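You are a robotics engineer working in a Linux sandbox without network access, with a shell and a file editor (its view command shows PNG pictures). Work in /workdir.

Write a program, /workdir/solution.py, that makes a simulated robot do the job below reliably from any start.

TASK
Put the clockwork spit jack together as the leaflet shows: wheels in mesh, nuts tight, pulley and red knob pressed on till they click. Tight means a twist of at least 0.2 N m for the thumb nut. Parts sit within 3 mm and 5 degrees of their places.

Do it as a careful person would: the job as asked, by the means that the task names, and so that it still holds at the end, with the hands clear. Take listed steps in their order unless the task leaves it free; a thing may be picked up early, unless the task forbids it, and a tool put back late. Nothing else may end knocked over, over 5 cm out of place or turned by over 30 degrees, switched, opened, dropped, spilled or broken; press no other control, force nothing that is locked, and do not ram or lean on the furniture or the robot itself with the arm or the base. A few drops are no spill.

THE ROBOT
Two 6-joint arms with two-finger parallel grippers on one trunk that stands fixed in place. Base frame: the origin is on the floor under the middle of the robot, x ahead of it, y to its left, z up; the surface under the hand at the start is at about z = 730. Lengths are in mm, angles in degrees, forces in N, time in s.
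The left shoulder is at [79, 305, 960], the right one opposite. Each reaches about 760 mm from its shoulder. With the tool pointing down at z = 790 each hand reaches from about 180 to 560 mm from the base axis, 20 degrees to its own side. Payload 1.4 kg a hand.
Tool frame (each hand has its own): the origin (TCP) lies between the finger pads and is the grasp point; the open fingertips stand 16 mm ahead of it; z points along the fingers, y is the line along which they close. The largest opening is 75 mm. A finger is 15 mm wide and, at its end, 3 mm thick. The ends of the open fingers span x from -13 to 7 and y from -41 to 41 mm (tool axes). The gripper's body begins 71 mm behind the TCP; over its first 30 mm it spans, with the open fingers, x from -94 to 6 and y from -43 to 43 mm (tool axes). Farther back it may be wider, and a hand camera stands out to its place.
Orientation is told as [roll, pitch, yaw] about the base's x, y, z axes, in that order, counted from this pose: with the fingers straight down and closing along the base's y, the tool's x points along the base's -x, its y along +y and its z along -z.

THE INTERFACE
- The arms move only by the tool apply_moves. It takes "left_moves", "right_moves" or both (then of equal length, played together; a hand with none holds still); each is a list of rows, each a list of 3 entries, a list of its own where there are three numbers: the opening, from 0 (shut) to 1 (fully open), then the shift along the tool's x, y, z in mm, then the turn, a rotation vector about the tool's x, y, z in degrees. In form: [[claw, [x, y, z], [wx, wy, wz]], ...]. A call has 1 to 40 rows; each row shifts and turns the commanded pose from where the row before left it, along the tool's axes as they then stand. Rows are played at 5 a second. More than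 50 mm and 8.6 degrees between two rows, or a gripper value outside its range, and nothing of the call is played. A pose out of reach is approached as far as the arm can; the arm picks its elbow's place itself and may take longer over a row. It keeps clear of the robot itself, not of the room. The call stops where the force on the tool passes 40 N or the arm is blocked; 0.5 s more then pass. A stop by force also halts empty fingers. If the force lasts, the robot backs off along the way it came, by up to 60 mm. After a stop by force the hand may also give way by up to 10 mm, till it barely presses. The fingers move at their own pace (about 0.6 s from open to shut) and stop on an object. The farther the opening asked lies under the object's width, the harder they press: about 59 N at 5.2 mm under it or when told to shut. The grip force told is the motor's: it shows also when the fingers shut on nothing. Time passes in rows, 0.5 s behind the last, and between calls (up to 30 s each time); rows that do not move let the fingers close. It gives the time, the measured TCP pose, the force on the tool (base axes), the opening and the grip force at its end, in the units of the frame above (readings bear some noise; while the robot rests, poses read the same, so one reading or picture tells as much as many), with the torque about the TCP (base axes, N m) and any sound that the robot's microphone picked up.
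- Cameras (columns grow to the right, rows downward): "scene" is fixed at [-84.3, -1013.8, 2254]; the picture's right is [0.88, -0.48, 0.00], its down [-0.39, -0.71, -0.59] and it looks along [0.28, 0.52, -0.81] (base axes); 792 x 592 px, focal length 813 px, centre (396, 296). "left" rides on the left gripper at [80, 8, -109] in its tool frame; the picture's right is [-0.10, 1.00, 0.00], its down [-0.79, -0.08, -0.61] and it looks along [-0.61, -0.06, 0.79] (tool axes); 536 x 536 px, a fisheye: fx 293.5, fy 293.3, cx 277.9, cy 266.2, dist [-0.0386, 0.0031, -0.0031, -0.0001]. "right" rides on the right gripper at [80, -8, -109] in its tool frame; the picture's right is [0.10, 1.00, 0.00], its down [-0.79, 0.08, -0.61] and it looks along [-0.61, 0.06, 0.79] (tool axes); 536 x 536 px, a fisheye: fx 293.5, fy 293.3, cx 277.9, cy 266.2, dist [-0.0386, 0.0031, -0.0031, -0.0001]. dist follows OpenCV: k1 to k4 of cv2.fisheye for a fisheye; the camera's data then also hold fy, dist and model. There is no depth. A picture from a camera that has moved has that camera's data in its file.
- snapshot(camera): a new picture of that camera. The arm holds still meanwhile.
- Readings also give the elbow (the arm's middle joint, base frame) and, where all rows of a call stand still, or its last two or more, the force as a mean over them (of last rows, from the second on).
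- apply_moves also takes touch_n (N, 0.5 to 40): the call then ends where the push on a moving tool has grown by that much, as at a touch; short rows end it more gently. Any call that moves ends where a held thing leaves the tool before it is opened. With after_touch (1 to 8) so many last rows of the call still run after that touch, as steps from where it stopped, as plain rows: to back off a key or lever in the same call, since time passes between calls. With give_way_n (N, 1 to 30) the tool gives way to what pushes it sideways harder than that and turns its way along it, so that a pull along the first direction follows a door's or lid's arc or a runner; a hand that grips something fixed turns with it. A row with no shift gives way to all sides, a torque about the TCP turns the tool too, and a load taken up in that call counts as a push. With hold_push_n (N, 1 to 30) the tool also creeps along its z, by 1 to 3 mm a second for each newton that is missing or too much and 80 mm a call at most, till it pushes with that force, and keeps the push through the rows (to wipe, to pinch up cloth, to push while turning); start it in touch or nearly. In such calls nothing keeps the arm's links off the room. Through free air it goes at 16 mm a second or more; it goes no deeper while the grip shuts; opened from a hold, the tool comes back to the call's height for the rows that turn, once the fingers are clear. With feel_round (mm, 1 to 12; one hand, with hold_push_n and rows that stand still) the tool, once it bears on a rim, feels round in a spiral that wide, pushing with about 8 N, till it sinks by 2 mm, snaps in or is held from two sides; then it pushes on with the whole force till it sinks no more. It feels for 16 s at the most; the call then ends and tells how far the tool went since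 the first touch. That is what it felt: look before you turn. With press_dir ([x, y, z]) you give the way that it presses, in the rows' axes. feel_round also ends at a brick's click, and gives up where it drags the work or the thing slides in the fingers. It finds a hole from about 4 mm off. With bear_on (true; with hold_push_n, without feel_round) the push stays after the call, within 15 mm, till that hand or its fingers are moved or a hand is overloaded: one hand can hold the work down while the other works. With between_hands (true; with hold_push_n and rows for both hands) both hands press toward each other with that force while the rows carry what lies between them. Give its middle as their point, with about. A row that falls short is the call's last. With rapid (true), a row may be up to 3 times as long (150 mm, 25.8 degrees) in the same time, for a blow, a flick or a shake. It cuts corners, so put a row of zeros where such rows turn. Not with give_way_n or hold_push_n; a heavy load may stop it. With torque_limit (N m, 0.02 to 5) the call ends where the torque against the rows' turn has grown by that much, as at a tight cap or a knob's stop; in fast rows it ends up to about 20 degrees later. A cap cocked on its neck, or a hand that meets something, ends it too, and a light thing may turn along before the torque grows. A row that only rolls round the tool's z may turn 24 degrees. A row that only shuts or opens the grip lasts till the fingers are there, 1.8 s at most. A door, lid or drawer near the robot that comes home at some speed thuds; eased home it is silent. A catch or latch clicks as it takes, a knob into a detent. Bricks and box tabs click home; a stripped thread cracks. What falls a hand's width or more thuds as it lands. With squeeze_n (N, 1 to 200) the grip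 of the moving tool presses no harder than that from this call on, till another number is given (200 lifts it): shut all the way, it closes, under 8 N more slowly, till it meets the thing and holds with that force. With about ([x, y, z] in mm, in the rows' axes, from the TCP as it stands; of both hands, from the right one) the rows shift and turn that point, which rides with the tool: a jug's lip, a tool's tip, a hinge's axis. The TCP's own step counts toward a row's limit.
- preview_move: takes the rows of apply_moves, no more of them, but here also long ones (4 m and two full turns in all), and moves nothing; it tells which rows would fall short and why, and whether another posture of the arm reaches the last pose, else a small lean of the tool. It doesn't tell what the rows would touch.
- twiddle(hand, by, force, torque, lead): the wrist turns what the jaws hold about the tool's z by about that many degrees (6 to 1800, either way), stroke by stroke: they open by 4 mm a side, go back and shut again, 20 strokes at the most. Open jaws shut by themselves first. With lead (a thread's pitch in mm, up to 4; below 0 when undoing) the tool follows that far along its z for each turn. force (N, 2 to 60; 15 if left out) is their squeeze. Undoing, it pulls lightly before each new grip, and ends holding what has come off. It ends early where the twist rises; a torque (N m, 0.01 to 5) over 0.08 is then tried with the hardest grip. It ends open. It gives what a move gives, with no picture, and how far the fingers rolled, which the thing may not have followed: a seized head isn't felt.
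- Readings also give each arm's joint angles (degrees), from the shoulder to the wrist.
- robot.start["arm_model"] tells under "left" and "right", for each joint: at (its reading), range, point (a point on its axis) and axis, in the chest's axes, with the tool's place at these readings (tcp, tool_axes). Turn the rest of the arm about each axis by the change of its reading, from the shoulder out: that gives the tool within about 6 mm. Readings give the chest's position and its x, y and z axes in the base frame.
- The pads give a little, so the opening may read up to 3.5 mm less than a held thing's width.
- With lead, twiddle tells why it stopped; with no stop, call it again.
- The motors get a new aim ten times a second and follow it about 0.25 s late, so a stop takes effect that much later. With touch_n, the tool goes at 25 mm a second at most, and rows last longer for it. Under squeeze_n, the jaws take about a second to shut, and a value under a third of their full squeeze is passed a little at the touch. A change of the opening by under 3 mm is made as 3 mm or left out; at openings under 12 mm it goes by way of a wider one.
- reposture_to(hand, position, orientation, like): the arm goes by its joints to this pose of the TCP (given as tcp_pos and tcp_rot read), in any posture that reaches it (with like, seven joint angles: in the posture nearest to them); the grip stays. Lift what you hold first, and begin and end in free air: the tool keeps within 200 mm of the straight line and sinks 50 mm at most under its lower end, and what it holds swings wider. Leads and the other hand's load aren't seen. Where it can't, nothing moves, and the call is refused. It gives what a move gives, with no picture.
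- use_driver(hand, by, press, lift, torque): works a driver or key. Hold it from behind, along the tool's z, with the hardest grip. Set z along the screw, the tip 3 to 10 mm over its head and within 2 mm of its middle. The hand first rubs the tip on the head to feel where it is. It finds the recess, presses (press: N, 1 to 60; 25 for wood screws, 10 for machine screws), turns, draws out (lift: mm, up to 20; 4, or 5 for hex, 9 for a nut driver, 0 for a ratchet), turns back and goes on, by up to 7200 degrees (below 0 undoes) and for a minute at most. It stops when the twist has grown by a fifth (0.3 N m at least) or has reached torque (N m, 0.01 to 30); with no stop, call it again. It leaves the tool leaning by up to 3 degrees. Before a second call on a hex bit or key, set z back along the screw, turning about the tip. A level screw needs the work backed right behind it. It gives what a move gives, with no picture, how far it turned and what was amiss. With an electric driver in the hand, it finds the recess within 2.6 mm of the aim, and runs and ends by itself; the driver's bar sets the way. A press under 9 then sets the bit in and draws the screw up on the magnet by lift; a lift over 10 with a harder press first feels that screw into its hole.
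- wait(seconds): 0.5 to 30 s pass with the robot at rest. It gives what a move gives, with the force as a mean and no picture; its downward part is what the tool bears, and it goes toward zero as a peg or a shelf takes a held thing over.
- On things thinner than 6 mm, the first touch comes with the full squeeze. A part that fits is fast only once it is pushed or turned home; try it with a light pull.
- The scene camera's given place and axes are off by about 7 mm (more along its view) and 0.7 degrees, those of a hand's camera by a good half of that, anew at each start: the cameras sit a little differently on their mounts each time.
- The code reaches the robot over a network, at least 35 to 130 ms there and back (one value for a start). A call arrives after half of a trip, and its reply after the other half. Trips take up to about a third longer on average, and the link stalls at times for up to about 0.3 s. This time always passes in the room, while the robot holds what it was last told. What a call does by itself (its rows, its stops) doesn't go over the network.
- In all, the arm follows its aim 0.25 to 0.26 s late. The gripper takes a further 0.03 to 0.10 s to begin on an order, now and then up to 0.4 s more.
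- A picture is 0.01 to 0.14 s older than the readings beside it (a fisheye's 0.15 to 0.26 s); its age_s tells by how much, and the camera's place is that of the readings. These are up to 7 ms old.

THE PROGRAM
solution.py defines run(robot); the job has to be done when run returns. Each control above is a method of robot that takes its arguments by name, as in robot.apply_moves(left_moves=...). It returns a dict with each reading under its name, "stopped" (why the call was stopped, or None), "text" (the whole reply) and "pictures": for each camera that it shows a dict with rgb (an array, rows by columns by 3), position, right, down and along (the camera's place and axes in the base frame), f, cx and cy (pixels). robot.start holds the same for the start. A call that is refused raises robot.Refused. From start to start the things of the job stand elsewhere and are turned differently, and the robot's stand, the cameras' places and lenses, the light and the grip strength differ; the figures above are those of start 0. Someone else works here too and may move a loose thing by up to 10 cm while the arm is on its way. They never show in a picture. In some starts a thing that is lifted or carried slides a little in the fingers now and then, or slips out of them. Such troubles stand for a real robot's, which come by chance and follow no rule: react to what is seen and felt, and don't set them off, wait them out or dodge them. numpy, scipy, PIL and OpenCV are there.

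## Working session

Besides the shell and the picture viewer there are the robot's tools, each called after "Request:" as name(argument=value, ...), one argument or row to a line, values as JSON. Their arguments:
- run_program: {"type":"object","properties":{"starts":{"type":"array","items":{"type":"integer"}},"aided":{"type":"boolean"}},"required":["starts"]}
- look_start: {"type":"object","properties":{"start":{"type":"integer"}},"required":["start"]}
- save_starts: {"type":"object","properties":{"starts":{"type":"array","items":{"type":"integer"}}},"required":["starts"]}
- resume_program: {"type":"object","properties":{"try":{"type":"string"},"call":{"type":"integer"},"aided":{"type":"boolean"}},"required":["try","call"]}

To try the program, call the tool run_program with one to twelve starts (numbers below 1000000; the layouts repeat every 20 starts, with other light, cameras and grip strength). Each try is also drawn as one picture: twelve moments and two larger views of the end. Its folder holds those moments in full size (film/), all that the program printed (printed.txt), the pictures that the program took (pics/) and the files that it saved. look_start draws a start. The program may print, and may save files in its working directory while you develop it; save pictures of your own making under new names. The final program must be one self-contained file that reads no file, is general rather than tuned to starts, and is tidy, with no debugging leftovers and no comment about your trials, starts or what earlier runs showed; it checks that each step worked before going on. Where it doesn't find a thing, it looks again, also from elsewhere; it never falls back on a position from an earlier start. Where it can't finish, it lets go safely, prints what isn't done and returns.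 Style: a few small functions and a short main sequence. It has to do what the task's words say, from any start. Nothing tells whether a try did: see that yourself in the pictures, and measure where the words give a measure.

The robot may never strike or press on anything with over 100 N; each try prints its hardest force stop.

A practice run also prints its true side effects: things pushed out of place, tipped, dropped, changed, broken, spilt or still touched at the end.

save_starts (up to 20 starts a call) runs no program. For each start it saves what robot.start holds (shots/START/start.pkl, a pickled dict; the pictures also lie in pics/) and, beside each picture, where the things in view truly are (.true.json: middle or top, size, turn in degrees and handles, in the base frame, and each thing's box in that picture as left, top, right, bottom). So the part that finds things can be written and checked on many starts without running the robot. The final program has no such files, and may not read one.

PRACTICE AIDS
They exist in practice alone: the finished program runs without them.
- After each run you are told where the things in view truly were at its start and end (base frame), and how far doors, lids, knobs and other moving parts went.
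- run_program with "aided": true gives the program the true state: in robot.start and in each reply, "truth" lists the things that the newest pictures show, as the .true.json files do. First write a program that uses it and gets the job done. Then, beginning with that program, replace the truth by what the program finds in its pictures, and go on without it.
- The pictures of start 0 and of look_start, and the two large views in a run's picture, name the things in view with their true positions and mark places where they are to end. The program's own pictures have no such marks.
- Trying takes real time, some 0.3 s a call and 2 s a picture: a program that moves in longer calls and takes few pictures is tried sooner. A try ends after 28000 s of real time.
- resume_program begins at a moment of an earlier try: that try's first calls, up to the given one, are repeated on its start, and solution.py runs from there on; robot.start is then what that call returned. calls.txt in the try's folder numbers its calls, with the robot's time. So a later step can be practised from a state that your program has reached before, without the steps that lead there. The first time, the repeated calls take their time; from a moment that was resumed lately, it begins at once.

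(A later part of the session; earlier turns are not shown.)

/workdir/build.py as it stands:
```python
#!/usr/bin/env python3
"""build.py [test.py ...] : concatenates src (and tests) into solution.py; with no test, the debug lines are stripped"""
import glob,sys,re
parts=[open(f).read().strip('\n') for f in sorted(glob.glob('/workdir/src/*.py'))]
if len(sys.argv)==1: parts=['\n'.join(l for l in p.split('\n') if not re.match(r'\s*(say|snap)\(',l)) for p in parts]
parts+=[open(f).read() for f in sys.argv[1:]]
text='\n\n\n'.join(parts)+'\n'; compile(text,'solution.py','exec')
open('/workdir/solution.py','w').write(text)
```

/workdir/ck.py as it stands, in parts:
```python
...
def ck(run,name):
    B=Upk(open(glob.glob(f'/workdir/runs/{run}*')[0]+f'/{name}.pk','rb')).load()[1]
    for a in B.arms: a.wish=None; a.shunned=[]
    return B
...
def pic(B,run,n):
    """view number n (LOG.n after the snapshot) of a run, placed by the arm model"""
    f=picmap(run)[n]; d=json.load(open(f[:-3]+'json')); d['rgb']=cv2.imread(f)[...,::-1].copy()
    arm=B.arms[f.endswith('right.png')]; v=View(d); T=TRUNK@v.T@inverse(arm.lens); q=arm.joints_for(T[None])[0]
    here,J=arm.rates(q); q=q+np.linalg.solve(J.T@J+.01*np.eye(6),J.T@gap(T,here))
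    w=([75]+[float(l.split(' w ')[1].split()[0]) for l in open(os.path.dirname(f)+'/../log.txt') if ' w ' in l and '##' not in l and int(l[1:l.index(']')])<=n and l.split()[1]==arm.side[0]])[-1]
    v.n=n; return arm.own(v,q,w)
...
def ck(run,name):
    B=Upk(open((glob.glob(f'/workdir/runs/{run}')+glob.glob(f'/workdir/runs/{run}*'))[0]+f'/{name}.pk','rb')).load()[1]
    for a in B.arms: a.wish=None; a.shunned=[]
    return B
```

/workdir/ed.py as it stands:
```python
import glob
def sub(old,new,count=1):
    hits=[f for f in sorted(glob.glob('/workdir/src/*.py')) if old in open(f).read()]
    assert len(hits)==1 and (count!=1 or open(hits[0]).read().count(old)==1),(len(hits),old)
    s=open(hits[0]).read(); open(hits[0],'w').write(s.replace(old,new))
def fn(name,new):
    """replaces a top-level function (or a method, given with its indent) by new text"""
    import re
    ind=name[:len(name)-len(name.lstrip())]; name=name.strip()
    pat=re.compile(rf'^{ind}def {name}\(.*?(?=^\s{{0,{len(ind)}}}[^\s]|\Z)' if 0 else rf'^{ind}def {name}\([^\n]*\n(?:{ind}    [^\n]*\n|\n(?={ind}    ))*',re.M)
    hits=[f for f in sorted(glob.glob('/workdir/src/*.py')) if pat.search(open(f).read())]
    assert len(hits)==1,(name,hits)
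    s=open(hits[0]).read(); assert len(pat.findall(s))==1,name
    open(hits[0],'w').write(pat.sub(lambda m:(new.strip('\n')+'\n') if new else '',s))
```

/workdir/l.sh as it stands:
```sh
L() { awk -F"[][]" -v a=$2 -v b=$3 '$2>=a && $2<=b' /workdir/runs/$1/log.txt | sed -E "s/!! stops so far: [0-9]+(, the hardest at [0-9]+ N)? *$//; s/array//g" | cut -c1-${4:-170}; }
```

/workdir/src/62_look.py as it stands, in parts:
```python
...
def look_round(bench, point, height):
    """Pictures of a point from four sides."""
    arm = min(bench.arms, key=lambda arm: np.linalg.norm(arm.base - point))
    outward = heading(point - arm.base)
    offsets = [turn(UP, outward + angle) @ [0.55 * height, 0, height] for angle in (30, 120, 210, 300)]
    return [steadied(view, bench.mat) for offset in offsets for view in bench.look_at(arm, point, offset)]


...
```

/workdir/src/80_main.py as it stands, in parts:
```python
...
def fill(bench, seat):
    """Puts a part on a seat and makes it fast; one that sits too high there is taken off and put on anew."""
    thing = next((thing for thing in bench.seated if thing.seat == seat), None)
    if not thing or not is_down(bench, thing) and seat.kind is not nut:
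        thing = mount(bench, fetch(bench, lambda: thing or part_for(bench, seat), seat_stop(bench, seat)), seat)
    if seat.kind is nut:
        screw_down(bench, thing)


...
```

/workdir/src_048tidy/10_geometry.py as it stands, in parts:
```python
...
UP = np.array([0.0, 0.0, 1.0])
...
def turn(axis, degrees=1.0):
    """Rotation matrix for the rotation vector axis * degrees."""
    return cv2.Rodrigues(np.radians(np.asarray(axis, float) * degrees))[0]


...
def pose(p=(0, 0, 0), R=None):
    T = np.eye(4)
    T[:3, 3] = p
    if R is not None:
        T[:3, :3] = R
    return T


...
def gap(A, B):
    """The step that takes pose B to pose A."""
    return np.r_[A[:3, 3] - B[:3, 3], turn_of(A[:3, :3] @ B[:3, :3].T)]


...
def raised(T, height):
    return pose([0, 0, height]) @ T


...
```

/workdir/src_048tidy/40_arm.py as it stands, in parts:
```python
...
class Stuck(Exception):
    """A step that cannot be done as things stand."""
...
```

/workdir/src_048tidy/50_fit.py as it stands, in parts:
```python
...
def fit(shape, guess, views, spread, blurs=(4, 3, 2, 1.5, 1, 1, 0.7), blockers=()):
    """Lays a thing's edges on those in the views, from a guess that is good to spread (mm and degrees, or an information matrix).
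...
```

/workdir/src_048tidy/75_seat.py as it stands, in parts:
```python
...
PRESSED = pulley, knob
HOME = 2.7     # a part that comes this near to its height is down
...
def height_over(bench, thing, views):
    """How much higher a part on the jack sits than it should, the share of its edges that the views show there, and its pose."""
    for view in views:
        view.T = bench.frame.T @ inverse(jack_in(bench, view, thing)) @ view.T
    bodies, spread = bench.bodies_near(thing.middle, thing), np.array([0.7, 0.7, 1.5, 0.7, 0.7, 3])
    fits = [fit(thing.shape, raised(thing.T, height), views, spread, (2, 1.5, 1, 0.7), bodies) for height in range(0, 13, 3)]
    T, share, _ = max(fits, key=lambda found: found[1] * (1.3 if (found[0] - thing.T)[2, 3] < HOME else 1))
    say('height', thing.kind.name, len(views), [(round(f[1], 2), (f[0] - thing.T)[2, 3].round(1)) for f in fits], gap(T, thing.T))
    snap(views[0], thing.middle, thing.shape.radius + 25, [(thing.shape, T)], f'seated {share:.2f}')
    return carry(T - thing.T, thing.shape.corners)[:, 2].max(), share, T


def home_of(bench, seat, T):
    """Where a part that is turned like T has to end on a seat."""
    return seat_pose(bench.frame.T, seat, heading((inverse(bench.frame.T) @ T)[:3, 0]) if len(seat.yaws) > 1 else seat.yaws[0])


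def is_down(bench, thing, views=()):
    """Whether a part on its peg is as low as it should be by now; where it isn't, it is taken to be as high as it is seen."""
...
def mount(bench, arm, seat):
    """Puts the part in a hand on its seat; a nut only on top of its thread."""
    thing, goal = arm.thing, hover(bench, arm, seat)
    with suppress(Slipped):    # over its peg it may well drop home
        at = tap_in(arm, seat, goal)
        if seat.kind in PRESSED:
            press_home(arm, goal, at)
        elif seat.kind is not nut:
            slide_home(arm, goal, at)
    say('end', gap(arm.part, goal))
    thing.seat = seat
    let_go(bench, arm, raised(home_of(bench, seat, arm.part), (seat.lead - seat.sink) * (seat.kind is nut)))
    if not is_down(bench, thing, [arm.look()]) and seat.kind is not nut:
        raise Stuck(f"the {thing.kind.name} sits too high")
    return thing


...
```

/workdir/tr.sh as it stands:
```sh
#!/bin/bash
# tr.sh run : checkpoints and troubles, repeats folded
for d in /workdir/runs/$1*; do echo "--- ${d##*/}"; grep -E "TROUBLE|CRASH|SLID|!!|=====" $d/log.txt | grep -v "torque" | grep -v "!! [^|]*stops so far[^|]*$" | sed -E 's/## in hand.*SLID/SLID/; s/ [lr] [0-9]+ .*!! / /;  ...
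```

```bash
cd /workdir; ./tr.sh 049 | fold -w 250; for d in runs/049_*; do echo $d snaps $(grep -c -i "snap\b" $d/calls.txt) thuds $(grep -c -i thud $d/calls.txt); grep -h "height fly\|height red" $d/log.txt | cut -c1-220; grep -h "heard" $d/log.txt | sed -E 's/^(\[[0-9]+\]).*!!/\1/' | cut -c1-100 | tr '\n' ';'; echo; grep -h "tighten" $d/log.txt | cut -c1-200; done
```

```text
--- 049_start40
bring_frame[133] <[153] the ratchet isn't where it was> s0[212] s1[245] s2[268] s3[295] s4[320] s5[410] s6[436] s7[462] s8[505] s9[644] s10[815] s11[1005] s12[1034] s13[1060] s14[1085] <[1106] snap> s15[1110] s16[1131] <[1158] snap> finished[1164] 
--- 049_start42
bring_frame[135] s0[159] s1[190] s2[212] s3[234] s4[256] s5[281] s6[340] s7[366] s8[413] s9[548] s10[715] s11[924] s12[970] s13[992] s14[1016] <[1050] snap> s15[1054] s16[1076] <[1107] snap> finished[1113] 
--- 049_start43
bring_frame[134] s0[158] s1[197] s2[222] s3[246] s4[286] s5[399] s6[429] s7[457] s8[501] s9[600] s10[770] s11[1013] s12[1074] s13[1113] s14[1143] <[1180] snap> s15[1184] s16[1205] <[1224] snap> finished[1230] 
--- 049_start47
bring_frame[135] s0[179] s1[206] s2[230] s3[257] s4[280] s5[304] s6[334] s7[363] s8[412] s9[516] s10[639] s11[893] s12[922] s13[945] s14[966] <[986] snap> s15[990] s16[1010] <[1032] snap> finished[1038] 
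--- 049_start58
bring_frame[135] s0[157] s1[190] <[194] the large wheel isn't where it was> +s2[263] s3[290] s4[315] s5[341] s6[368] s7[395] s8[445] s9[567] s10[754] s11[898] s12[922] s13[945] s14[1043] <[1064] snap> s15[1068] s16[1089] <[1121] snap> finished[1127] 
--- 049_start59
bring_frame[134] <[154] SLID> <[161] the frame isn't where it was> <[187] stopped in row 8 (left hand): the held thing left the tool; the> <[188] the frame has slipped out of the fingers> s0[206] s1[239] s2[263] s3[287] s4[312] s5[336] s6[370] s7[418
] <[430] the fingers don't get round the bridge> s8[490] <[519] stopped in row 29 (left hand): the held thing left the tool; the> <[520] the thumb nut has slipped out of the fingers> s9[635] s10[801] s11[978] s12[1015] s13[1040] s14[1069] <[1107] sna
p> s15[1111] s16[1131] <[1156] snap> finished[1162] 
runs/049_start40 snaps 0 thuds 0
[320] ## height fly 1 [(0.38, -0.1), (0.41, 1.1), (0.27, 5.8), (0.26, 10.2), (0.28, 11.5)] [-0.   0.7  1.1 -0.7 -0.2  0.3]
[1162] ## height red knob 1 [(0.52, -0.4), (0.49, 0.8), (0.2, 5.7), (0.17, 9.3), (0.14, 11.2)] [-0.1  0.  -0.4 -0.  -0.   0.1]
[1106] heard: snap;[1158] heard: snap;
[609] ## tighten [0.05, 0.05, 0.01, 0.05, 0.03, 0.09, 0.08, 0.05, 0.06, 0.06, 0.04, 0.01, 0.05, 0.04, 0.07, 0.01, 0.05, -0.0, 0.04, 0.03]
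[640] ## tighten [0.24, 0.39, 0.49]
[779] ## tighten [0.03, 0.05, 0.04, 0.02, 0.06, 0.07, 0.05, 0.04, 0.04, 0.02, 0.06, 0.05, 0.06, 0.04, 0.07, 0.04, 0.07, -0.0, 0.02, 0.05]
[811] ## tighten [0.46]
[953] ## tighten [0.04, -0.0, 0.01, 0.08, 0.03, 0.04, 0.04, 0.02, 0.06, 0.09, 0.0, 0.05, -0.04, 0.01, 0.03, 0.08, 0.03, 0.05, 0.03, 0.05]
[983] ## tighten [0.01, 0.07, 0.03, -0.02, 0.07, 0.08, -0.01, -0.0, 0.03, -0.01, 0.02, 0.02, 0.05, 0.06, 0.06, -0.02, 0.05, 0.0, 0.05, 0.08]
[1001] ## tighten [0.19, 0.21, 0.19, 0.33, 0.29, 0.4, 0.4, 0.56]
runs/049_start42 snaps 0 thuds 0
[256] ## height fly 1 [(0.31, -0.2), (0.27, 1.1), (0.15, 5.7), (0.17, 9.7), (0.18, 11.2)] [-0.2  0.1 -0.2 -0.1 -0.2 -0.1]
[1111] ## height red knob 1 [(0.65, 0.5), (0.62, 1.4), (0.16, 5.9), (0.28, 9.6), (0.21, 11.1)] [ 0.2 -0.   0.5 -0.1 -0.1  0.1]
[1050] heard: snap;[1107] heard: snap;
[544] ## tighten [0.14, 0.32, 0.42]
[711] ## tighten [0.26, 0.36, 0.32, 0.27, 0.22, 0.33, 0.43]
[908] ## tighten [0.29, 0.38, 0.46]
runs/049_start43 snaps 0 thuds 0
[271] ## height fly 1 [(0.28, 0.0), (0.27, 1.4), (0.18, 6.7), (0.15, 9.2), (0.18, 11.7)] [ 0.   0.2  0.  -0.1 -0.1 -0.3]
[286] ## height fly 4 [(0.28, -0.2), (0.28, 0.1), (0.13, 5.8), (0.25, 10.6), (0.26, 10.9)] [-0.2 -0.1  0.1 -0.1  0.1  0.7]
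[1228] ## height red knob 1 [(0.72, 0.3), (0.71, 1.2), (0.15, 6.1), (0.16, 9.7), (0.14, 11.5)] [-0.1  0.2  0.3 -0.1 -0.1 -0.1]
[1180] heard: snap;[1224] heard: snap;
[596] ## tighten [0.17, 0.22, 0.33, 0.4, 0.37, 0.44]
[724] ## tighten [0.05, 0.09, 0.03, 0.02, 0.08, 0.05, 0.06, 0.03, 0.06, 0.06, 0.1, 0.03, 0.05, 0.07, 0.05, 0.06, 0.09, 0.08, 0.05, 0.03]
[766] ## tighten [0.27, 0.33, 0.42, 0.53]
[979] ## tighten [0.05, 0.06, 0.09, 0.07, 0.09, 0.07, 0.02, 0.04, 0.05, 0.05, 0.08, 0.05, 0.03, 0.05, 0.06, 0.07, 0.05, 0.06, 0.04, 0.07]
[1009] ## tighten [0.26, 0.33, 0.35, 0.39, 0.45]
runs/049_start47 snaps 0 thuds 0
[280] ## height fly 1 [(0.32, 0.3), (0.32, 1.5), (0.23, 6.4), (0.21, 10.3), (0.24, 11.8)] [-0.1  0.1  0.3 -0.2  0.  -0.4]
[1036] ## height red knob 1 [(0.77, 0.4), (0.72, 1.3), (0.2, 6.1), (0.21, 10.2), (0.23, 11.3)] [-0.1  0.3  0.4  0.   0.  -0.1]
[986] heard: snap;[1032] heard: snap;
[512] ## tighten [0.32, 0.41, 0.41, 0.53]
[635] ## tighten [0.22, 0.29, 0.33, 0.3, 0.21, 0.29, 0.32, 0.45]
[820] ## tighten [0.07, 0.03, 0.07, 0.08, 0.02, 0.07, 0.06, 0.02, 0.03, 0.04, 0.01, 0.05, 0.08, 0.02, 0.01, 0.04, 0.04, 0.01, 0.07, 0.05]
[877] ## tighten [0.35, 0.48]
runs/049_start58 snaps 0 thuds 0
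[315] ## height fly 1 [(0.37, -0.2), (0.35, 0.7), (0.19, 5.1), (0.18, 10.8), (0.19, 11.7)] [ 0.2  0.2 -0.2 -0.1  0.1  0.4]
[1125] ## height red knob 1 [(0.71, 0.5), (0.73, 1.5), (0.2, 5.4), (0.22, 10.2), (0.25, 11.4)] [-0.2 -0.4  1.5  0.1 -0.   0.2]
[1064] heard: snap;[1121] heard: snap;
[563] ## tighten [0.21, 0.32, 0.24, 0.17, 0.27, 0.36, 0.4, 0.51]
[686] ## tighten [0.04, 0.06, 0.05, 0.08, 0.03, 0.06, 0.05, 0.03, 0.05, 0.02, 0.06, 0.07, 0.07, 0.06, 0.08, 0.03, 0.05, 0.08, 0.05, 0.07]
[721] ## tighten [0.1, 0.06, 0.08, 0.03, 0.13, 0.02, 0.07, 0.04, 0.03, 0.07, 0.02, 0.08, 0.07, 0.02, 0.03, 0.11, 0.1, 0.07, 0.08, 0.05]
[737] ## tighten [0.2, 0.21, 0.15, 0.23, 0.29, 0.46]
[750] ## tighten [0.25, 0.41, 0.49]
[894] ## tighten [0.25, 0.31, 0.34, 0.37, 0.44]
runs/049_start59 snaps 0 thuds 0
[312] ## height fly 1 [(0.39, -0.3), (0.31, 0.7), (0.22, 5.4), (0.18, 10.4), (0.18, 11.5)] [-0.1  0.1 -0.3 -0.1 -0.   1. ]
[1160] ## height red knob 1 [(0.8, 0.2), (0.78, 1.0), (0.18, 6.2), (0.21, 10.1), (0.25, 11.5)] [-0.2  0.1  0.2 -0.  -0.1  0. ]
[1107] heard: snap;[1156] heard: snap;
[631] ## tighten [0.35, 0.56]
[769] ## tighten [0.05, 0.05, -0.02, 0.01, 0.03, 0.02, 0.02, 0.02, 0.04, 0.06, -0.01, 0.02, 0.07, 0.03, 0.06, 0.07, 0.11, 0.1, 0.1, 0.1]
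[785] ## tighten [0.27, 0.33, 0.34, 0.17, 0.3, 0.42]
[797] ## tighten [0.37, 0.6]
[938] ## tighten [0.04, 0.05, 0.04, -0.02, 0.05, 0.03, 0.03, 0.05, 0.06, 0.06, 0.06, 0.02, 0.05, 0.02, 0.06, 0.05, 0.08, 0.06, 0.04, 0.03]
[974] ## tighten [0.15, 0.24, 0.3, 0.32, 0.41, 0.4, 0.33, 0.21, 0.27, 0.37, 0.63]
```

View /workdir/runs/049_start59/film.png

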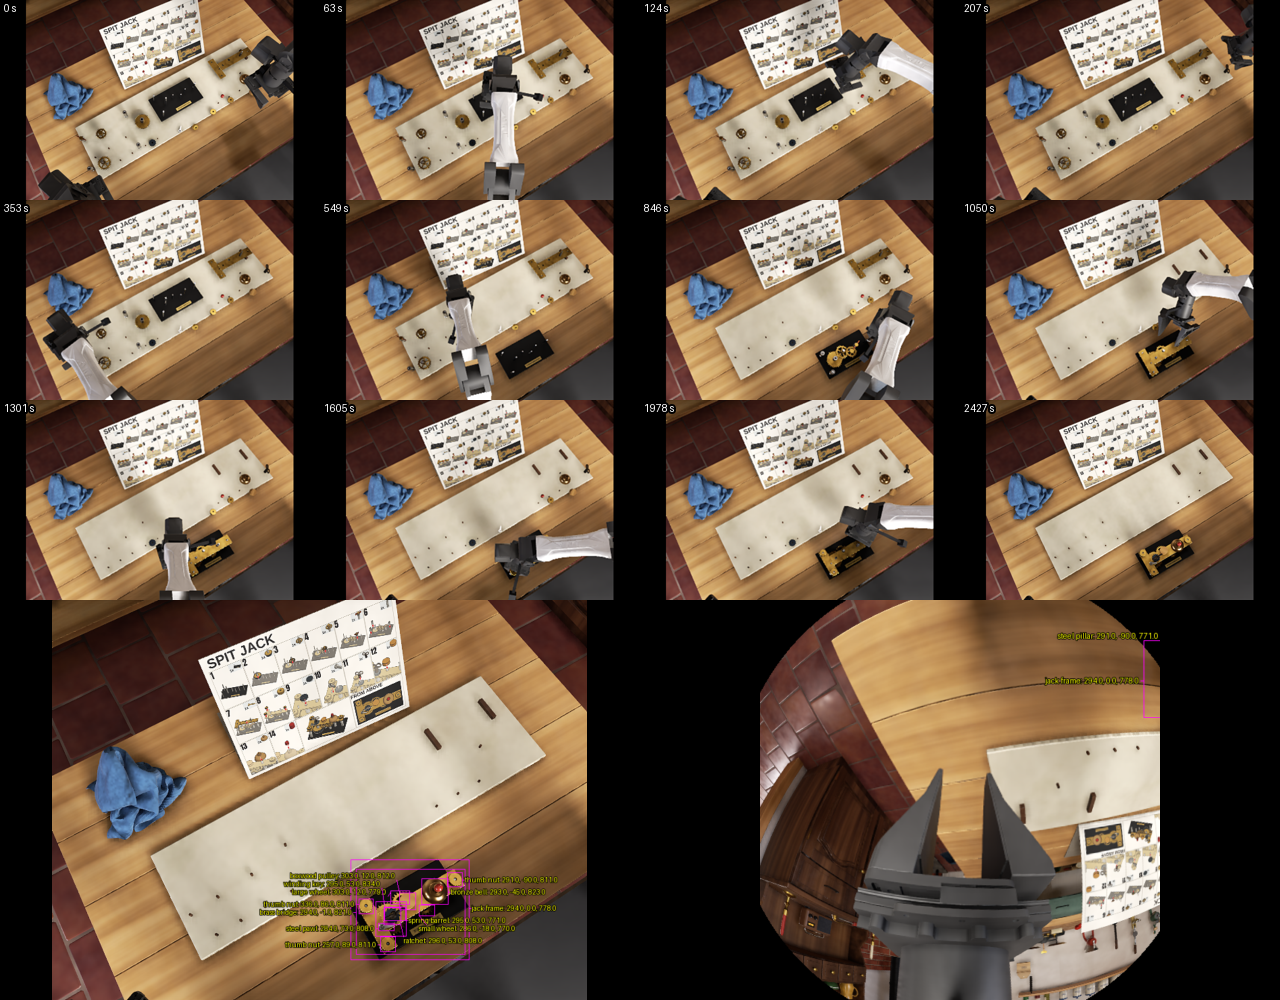

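```bash
cd /workdir; . ./l.sh; L 049_start58 190 240 200 | grep '##' ; L 049_start59 140 206 200 | grep '##\|!!'
```

```text
[190] ## jack 0.62 [-0.7  0.1 -1.  -0.2  0.1 -0. ]
[190] ## height spring barrel 1 [(0.43, 0.7), (0.4, 1.0), (0.26, 5.0), (0.2, 7.3), (0.1, 11.0)] [ 0.3 -0.1  0.7 -0.4 -0.2 -0.7]
[190] ## ===== s1 clock 472.0 cpu 75 MB 337 07:30
[190] ## plan large wheel 0 cost 1.4 0.9 1
[194] ## approach large wheel left 0 False 15.6 [-1.6  0.  52.4] [ 0.3  0.  -0.9]
[194] ## TROUBLE the large wheel isn't where it was
[209] ## inspect large wheel 0 False
[209] ## TROUBLE the large wheel isn't where it was
[222] ## review fly 43
[222] ## review pillar 57
[222] ## review pillar 91
[222] ## found large wheel 162 [536.1 233.2 768.1] 51
[234] ## inspect large wheel 169 ((0.2941986322348156, 0.45234663191363633), 51)
[234] ## plan large wheel 51 cost 2.3 0.3 1
[238] ## approach large wheel left 74 [-2.1  0.1  0.2  0.2 -0.4  0.2] 9.8 [-1.3  0.  73.9] [ 0.2  0.  -1. ]
[238] ## way in [-3.9 -0.7  0. ]
[141] ## approach frame right 294 [ 4.4  3.2 -0.5 -0.4 -0.1  3.8] 6 [-9.5  7.8 49.1] [-0.5  0.2 -0.9]
[141] ## way in [0. 0. 0.]
[150] ## at [1.8 0.6 2.1] [ 0.   0.4 -1.4  0.7 -0.1 -0.2]
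[151] ## next False 0.3 0
[151] ## next False 0.3 0
[154] ## in hand (37, ([-0. , -1. , -0. ,  0.9, -0.1,  1.2])) (119, ([-13.9,   0.3,  16.7,  -0.3, -16.9,   0.8])) SLID
[157] ## down [ 7.2 13.7  5.6  1.  -0.4  0. ] [-2.1 -3.7 -8.9]
[161] ## jack 0.17 [ 0.  -2.  -1.4 -0.3 -0.  -3.1]
[161] ## TROUBLE the frame isn't where it was
[177] ## find jack [0.69, 0.69, 0.28, 0.3, 0.29] [ -8.7 -12.5   0.8  -0.1  -0.   -9.5]
[177] ## plan frame 0 cost 1.3 0.2 1
[180] ## approach frame left 2001 [ 0.1  0.2  1.8 -0.1 -0.   0.1] 6 [-12.8   9.   54.2] [ 0.1  0.1 -1. ]
[180] ## way in [0. 0. 0.]
[184] ## at [-0.3  0.2  0.4] [-0.1 -0.  -0.1 -0.   0.  -0. ]
[185] ## next False 0.2 0
[185] ## next False 0.2 0
[187] l 9  [319.8, -11.8, 840.1] F [0.2, -0.9, -0.1] M [-0.03, -0.04, 0.01] w 0.0 43.8 !! stopped in row 8 (left hand): the held thing left the tool; the commanded pose is now the measured one
[188] ## TROUBLE the frame has slipped out of the fingers
[206] ## find jack [0.66, 0.66, 0.66, 0.66, 0.22] [-18.9  27.3 -11.2  -0.1   0.1  -2.3]
[206] ## ===== s0 clock 521.5 cpu 114 MB 418 07:31
[206] ## plan spring barrel 0 cost 1.1 0.8 1
```

View /workdir/start0/pics/000_scene.png

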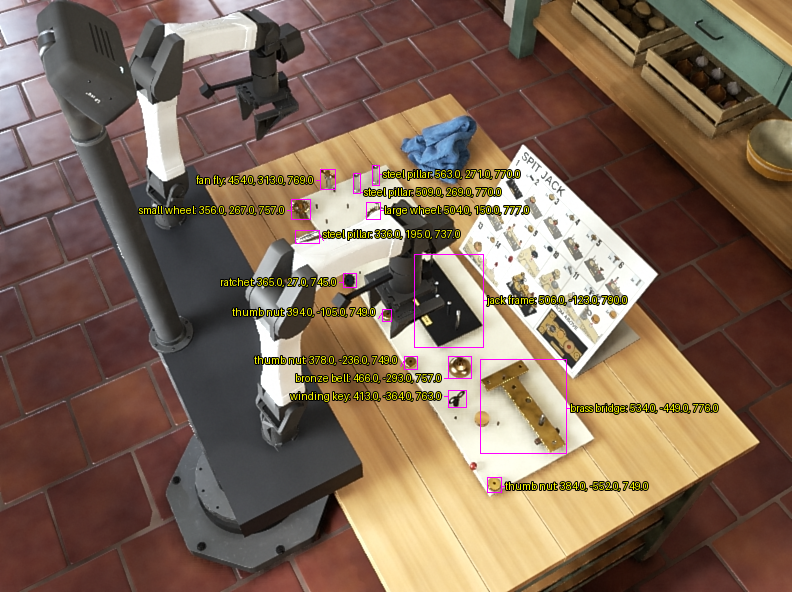

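```bash
cd /workdir; grep -H "height pawl" runs/04[79]*/log.txt | cut -c6-200; cat ck.py; cat > _t.py <<'EOF'
import glob
for d in sorted(glob.glob('runs/04[79]_*')):
    print(d, [f.split('/')[-1] for f in sorted(glob.glob(d+'/x*seated*'))][-5])
EOF
python3 _t.py
```

```text
047_start20/log.txt:[1363] ## height pawl 1 [(0.4, -0.2), (0.25, 2.4), (0.2, 6.7), (0.18, 8.9), (0.13, 11.8)] [-0.   0.2 -0.2 -0.1 -0.2  1. ]
047_start22/log.txt:[978] ## height pawl 1 [(0.37, -0.6), (0.27, 2.8), (0.23, 6.5), (0.24, 8.3), (0.11, 12.2)] [ 0.5  0.2 -0.6  0.  -0.   2. ]
047_start28/log.txt:[929] ## height pawl 1 [(0.51, 0.4), (0.47, 1.3), (0.17, 7.1), (0.25, 8.7), (0.21, 10.9)] [ 0.  -0.1  0.4 -0.  -0.1  0.1]
047_start29/log.txt:[1092] ## height pawl 1 [(0.46, 0.1), (0.45, 1.3), (0.24, 6.8), (0.2, 9.0), (0.17, 11.2)] [-0.2  0.2  0.1 -0.2 -0.3  1.1]
047_start44/log.txt:[1082] ## height pawl 1 [(0.44, 0.8), (0.42, 2.1), (0.27, 5.8), (0.27, 9.5), (0.29, 11.7)] [ 0.2  0.2  0.8 -0.   0.1  1.4]
047_start54/log.txt:[888] ## height pawl 1 [(0.37, -0.1), (0.26, 1.9), (0.16, 6.7), (0.17, 8.5), (0.14, 11.3)] [-0.3 -0.1 -0.1 -0.  -0.1  0.3]
049_start40/log.txt:[1060] ## height pawl 1 [(0.46, -0.6), (0.26, 2.0), (0.22, 6.6), (0.2, 9.1), (0.18, 12.3)] [ 0.4  0.2 -0.6 -0.1 -0.  -0.3]
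049_start42/log.txt:[992] ## height pawl 1 [(0.49, 0.2), (0.4, 1.9), (0.2, 6.4), (0.19, 9.0), (0.19, 10.9)] [ 0.4  0.1  0.2 -0.1 -0.1 -1.1]
049_start43/log.txt:[1113] ## height pawl 1 [(0.43, -0.1), (0.34, 2.0), (0.23, 5.9), (0.17, 8.3), (0.16, 11.3)] [ 0.7  0.2 -0.1 -0.1  0.   1.7]
049_start47/log.txt:[945] ## height pawl 1 [(0.44, 0.4), (0.34, 1.7), (0.14, 6.7), (0.2, 8.9), (0.16, 11.0)] [ 0.1 -0.   0.4  0.  -0.  -1. ]
049_start58/log.txt:[945] ## height pawl 1 [(0.37, 0.3), (0.27, 2.4), (0.11, 5.7), (0.24, 9.5), (0.14, 11.3)] [ 0.1 -0.1  0.3 -0.  -0.  -0.7]
049_start59/log.txt:[1040] ## height pawl 1 [(0.49, -0.2), (0.33, 2.1), (0.24, 6.7), (0.23, 8.1), (0.15, 12.3)] [-0.   0.3 -0.2 -0.2 -0.1  1. ]
from dev import *
import types,io
say=lambda *a:print('##',*a); snap=lambda *a:None
import dev; dev.say=say; dev.snap=snap
class Upk(pickle.Unpickler):
    def persistent_load(s,k): return SEATS[k[1]] if isinstance(k,tuple) else None if k=='LOG' else getattr(dev,k)
def ck(run,name):
    B=Upk(open(glob.glob(f'/workdir/runs/{run}*')[0]+f'/{name}.pk','rb')).load()[1]
    for a in B.arms: a.wish=None; a.shunned=[]
    return B
def picmap(run):
    d=sorted(glob.glob(f'/workdir/runs/{run}*'))[0]
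    ns=[int(l.split()[0]) for l in open(d+'/calls.txt') if 'snapshot' in l]; fs=sorted(glob.glob(d+'/pics/*.png'),key=lambda f:int(os.path.basename(f).split('_')[0]))[3:]
    return dict(zip(ns[::-1],fs[::-1]))
def pic(B,run,n):
    """view number n (LOG.n after the snapshot) of a run, placed by the arm model"""
    f=picmap(run)[n]; d=json.load(open(f[:-3]+'json')); d['rgb']=cv2.imread(f)[...,::-1].copy()
    arm=B.arms[f.endswith('right.png')]; v=View(d); T=TRUNK@v.T@inverse(arm.lens); q=arm.joints_for(T[None])[0]
    here,J=arm.rates(q); q=q+np.linalg.solve(J.T@J+.01*np.eye(6),J.T@gap(T,here))
    w=([75]+[float(l.split(' w ')[1].split()[0]) for l in open(os.path.dirname(f)+'/../log.txt') if ' w ' in l and '##' not in l and int(l[1:l.index(']')])<=n and l.split()[1]==arm.side[0]])[-1]
    v.n=n; return arm.own(v,q,w)
def pics(B,run,a,b): return [pic(B,run,n) for n in sorted(picmap(run)) if a<=n<=b]
def ck_before(run,n):
    d=glob.glob(f'/workdir/runs/{run}')[0]; name=None
    for l in open(d+'/log.txt'):
        if '=====' in l and int(l[1:l.index(']')])<=n and 'finished' not in l: name=l.split()[3]
    return ck(run+'/..'[:0],name)
def ck(run,name):
    B=Upk(open((glob.glob(f'/workdir/runs/{run}')+glob.glob(f'/workdir/runs/{run}*'))[0]+f'/{name}.pk','rb')).load()[1]
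    for a in B.arms: a.wish=None; a.shunned=[]
    return B
runs/047_start20 x1363_seated.jpg
runs/047_start22 x0978_seated.jpg
runs/047_start28 x0929_seated.jpg
runs/047_start29 x1092_seated.jpg
runs/047_start44 x1082_seated.jpg
runs/047_start54 x0888_seated.jpg
runs/049_start40 x1060_seated.jpg
runs/049_start42 x0992_seated.jpg
runs/049_start43 x1113_seated.jpg
runs/049_start47 x0945_seated.jpg
runs/049_start58 x0945_seated.jpg
runs/049_start59 x1040_seated.jpg
```

```bash
cd /workdir; export OMP_NUM_THREADS=1 OPENBLAS_NUM_THREADS=1; cat > _e.py <<'EOF'
from ed import *
sub('''    fits = [fit(thing.shape, raised(thing.T, height), views, spread, (2, 1.5, 1, 0.7), bodies) for height in range(0, 13, 3)]
''','''    guesses = [raised(thing.T, height) for height in range(0, 13, 3)]
    guesses += [thing.T @ pose(R=turn(UP, yaw)) for yaw in range(-56, 17, 8) if yaw and thing.kind is pawl]
    fits = [fit(thing.shape, guess, views, spread, (2, 1.5, 1, 0.7), bodies) for guess in guesses]
''')
fn('is_down','''
def askew(thing, T):
    """Whether a part that is seen at T points the wrong way; only the pawl is free to."""
    return thing.kind is pawl and abs(gap(T, thing.T)[5]) > 3


def is_home(bench, thing, views=()):
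    """Whether a part sits on its peg as it should by now; where it doesn't, it is taken to be as it is seen."""
    thing.T, thing.sure = thing.T if thing.kind is nut else home_of(bench, thing.seat, thing.T), True
    height, share, T = height_over(bench, thing, views) if views else (0, 0, None)
    if height > HOME - 0.5 or share < 0.3 or askew(thing, T):
        height, share, T = height_over(bench, thing, look_round(bench, thing.middle, 170))
    if share < 0.2:
        bench.things.remove(thing)
        bench.lost[thing.kind] = thing.middle
        raise Stuck(f"the {thing.kind.name} isn't on its peg")
    home = thing.clicked if thing.kind in PRESSED else height < HOME and not askew(thing, T)
    thing.T = thing.T if home else T
    return home
''')
import glob
for f in glob.glob('src/*.py'):
    s=open(f).read(); open(f,'w').write(s.replace('is_down(','is_home('))
sub('''f"the {thing.kind.name} sits too high"''','''f"the {thing.kind.name} doesn't sit right"''')
sub('''one that sits too high there is taken''','''one that sits badly there is taken''')
EOF
python3 _e.py; cat > _t.py <<'EOF'
from ck import *
import dev
dev.say=lambda *a:None
for d in sorted(glob.glob('runs/04[79]_*')):
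    run=d[5:]
    n=[int(l[1:l.index(']')]) for l in open(d+'/log.txt') if 'height pawl' in l][-1]
    B=ck(run,'s13'); th=[t for t in B.things if t.kind is pawl][0]; home=th.T.copy(); out=[]
    for lie in (0,5,12,20,37,-6,-13):
        th.T=home@pose(R=turn(UP,lie))
        h,share,T=height_over(B,th,[pic(B,run,n)])
        out.append(f'{gap(T,home)[5]:5.1f}/{h:.1f}/{share:.2f}')
    print(run,*out)
EOF
python3 _t.py
```

```text
047_start20   1.0/-0.2/0.40   2.0/-0.1/0.41   1.8/-0.2/0.41   1.8/-0.1/0.41   2.0/-0.2/0.41   1.4/-0.1/0.40   1.7/-0.1/0.39
047_start22   4.9/-0.6/0.43   4.0/-0.5/0.42   3.7/-0.5/0.41   3.8/-0.5/0.40   4.1/-0.5/0.42   5.3/-0.6/0.45   3.4/-0.5/0.39
047_start28   0.1/0.4/0.51  -1.3/0.6/0.48  -1.6/0.6/0.48  -1.6/0.6/0.48  -1.3/0.6/0.49   0.8/0.4/0.49  -1.9/0.7/0.48
047_start29   1.1/0.1/0.46   1.8/-0.1/0.48   1.6/-0.0/0.48   1.6/-0.0/0.48   1.7/-0.1/0.48   1.4/-0.0/0.48   1.5/-0.0/0.48
047_start44   1.4/0.8/0.43   1.6/0.8/0.42   1.4/0.8/0.45   1.6/0.8/0.43   1.8/0.8/0.42   1.3/0.8/0.46   1.7/0.8/0.44
047_start54   0.3/-0.1/0.37  -0.2/-0.1/0.36   0.8/-0.0/0.38   0.7/0.0/0.38  -0.2/-0.1/0.36   0.5/-0.1/0.38   0.6/-0.0/0.38
049_start40  -0.2/-0.5/0.48  -0.9/-0.5/0.48  -1.0/-0.6/0.47   0.6/-0.6/0.47  -0.8/-0.5/0.48   0.1/-0.5/0.48   0.4/-0.6/0.47
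049_start42  -1.2/0.2/0.49  -1.6/0.2/0.48  -0.4/0.2/0.47  -1.9/0.2/0.48  -1.6/0.2/0.48  -0.8/0.2/0.50  -0.6/0.2/0.48
049_start43   1.7/-0.1/0.43   3.2/-0.1/0.38   2.8/-0.1/0.38   2.8/-0.1/0.38   3.2/-0.1/0.38   2.2/-0.1/0.43   2.6/-0.1/0.39
049_start47  -1.0/0.4/0.44  -1.4/0.4/0.43  -1.6/0.4/0.43  -1.6/0.3/0.42  -1.5/0.4/0.43  -0.6/0.5/0.43  -0.4/0.5/0.43
049_start58  -0.7/0.4/0.36  -1.2/0.3/0.38  -1.3/0.2/0.38  -1.3/0.2/0.38  -1.1/0.3/0.37  -0.3/0.4/0.36  -1.5/0.2/0.37
049_start59   1.0/-0.2/0.49   0.5/-0.3/0.49   2.0/-0.3/0.48   2.0/-0.3/0.48   0.6/-0.4/0.49   1.4/-0.2/0.48   1.8/-0.2/0.48
```

```bash
cd /workdir; python3 - <<'EOF'
from ed import *
sub("abs(gap(T, thing.T)[5]) > 3\n","abs(gap(T, thing.T)[5]) > 3.5\n")
EOF
python3 build.py && python3 lint.py && python3 build.py t/common.py; cat tr.sh
```

```text
lines 2087 longest [140, 140, 140, 140, 140] over 140: 0 longest fn [(22, 'unload'), (24, 'get_bearings'), (24, 'tap_in'), (27, 'calibrate'), (27, 'route'), (30, 'screw_down')]
#!/bin/bash
# tr.sh run : checkpoints and troubles, repeats folded
for d in /workdir/runs/$1*; do echo "--- ${d##*/}"; grep -E "TROUBLE|CRASH|SLID|!!|=====" $d/log.txt | grep -v "torque" | grep -v "!! [^|]*stops so far[^|]*$" | sed -E 's/## in hand.*SLID/SLID/; s/ [lr] [0-9]+ .*!! / /; s/## TROUBLE //; s/heard: //' | cut -c1-70 | awk '/=====/{printf "%s%s ", $4,$1; last=""; next}{n=$1; $1=""; if($0!=last) printf "<%s%s> ", n,$0; else printf "+"; last=$0}'; echo; done
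```

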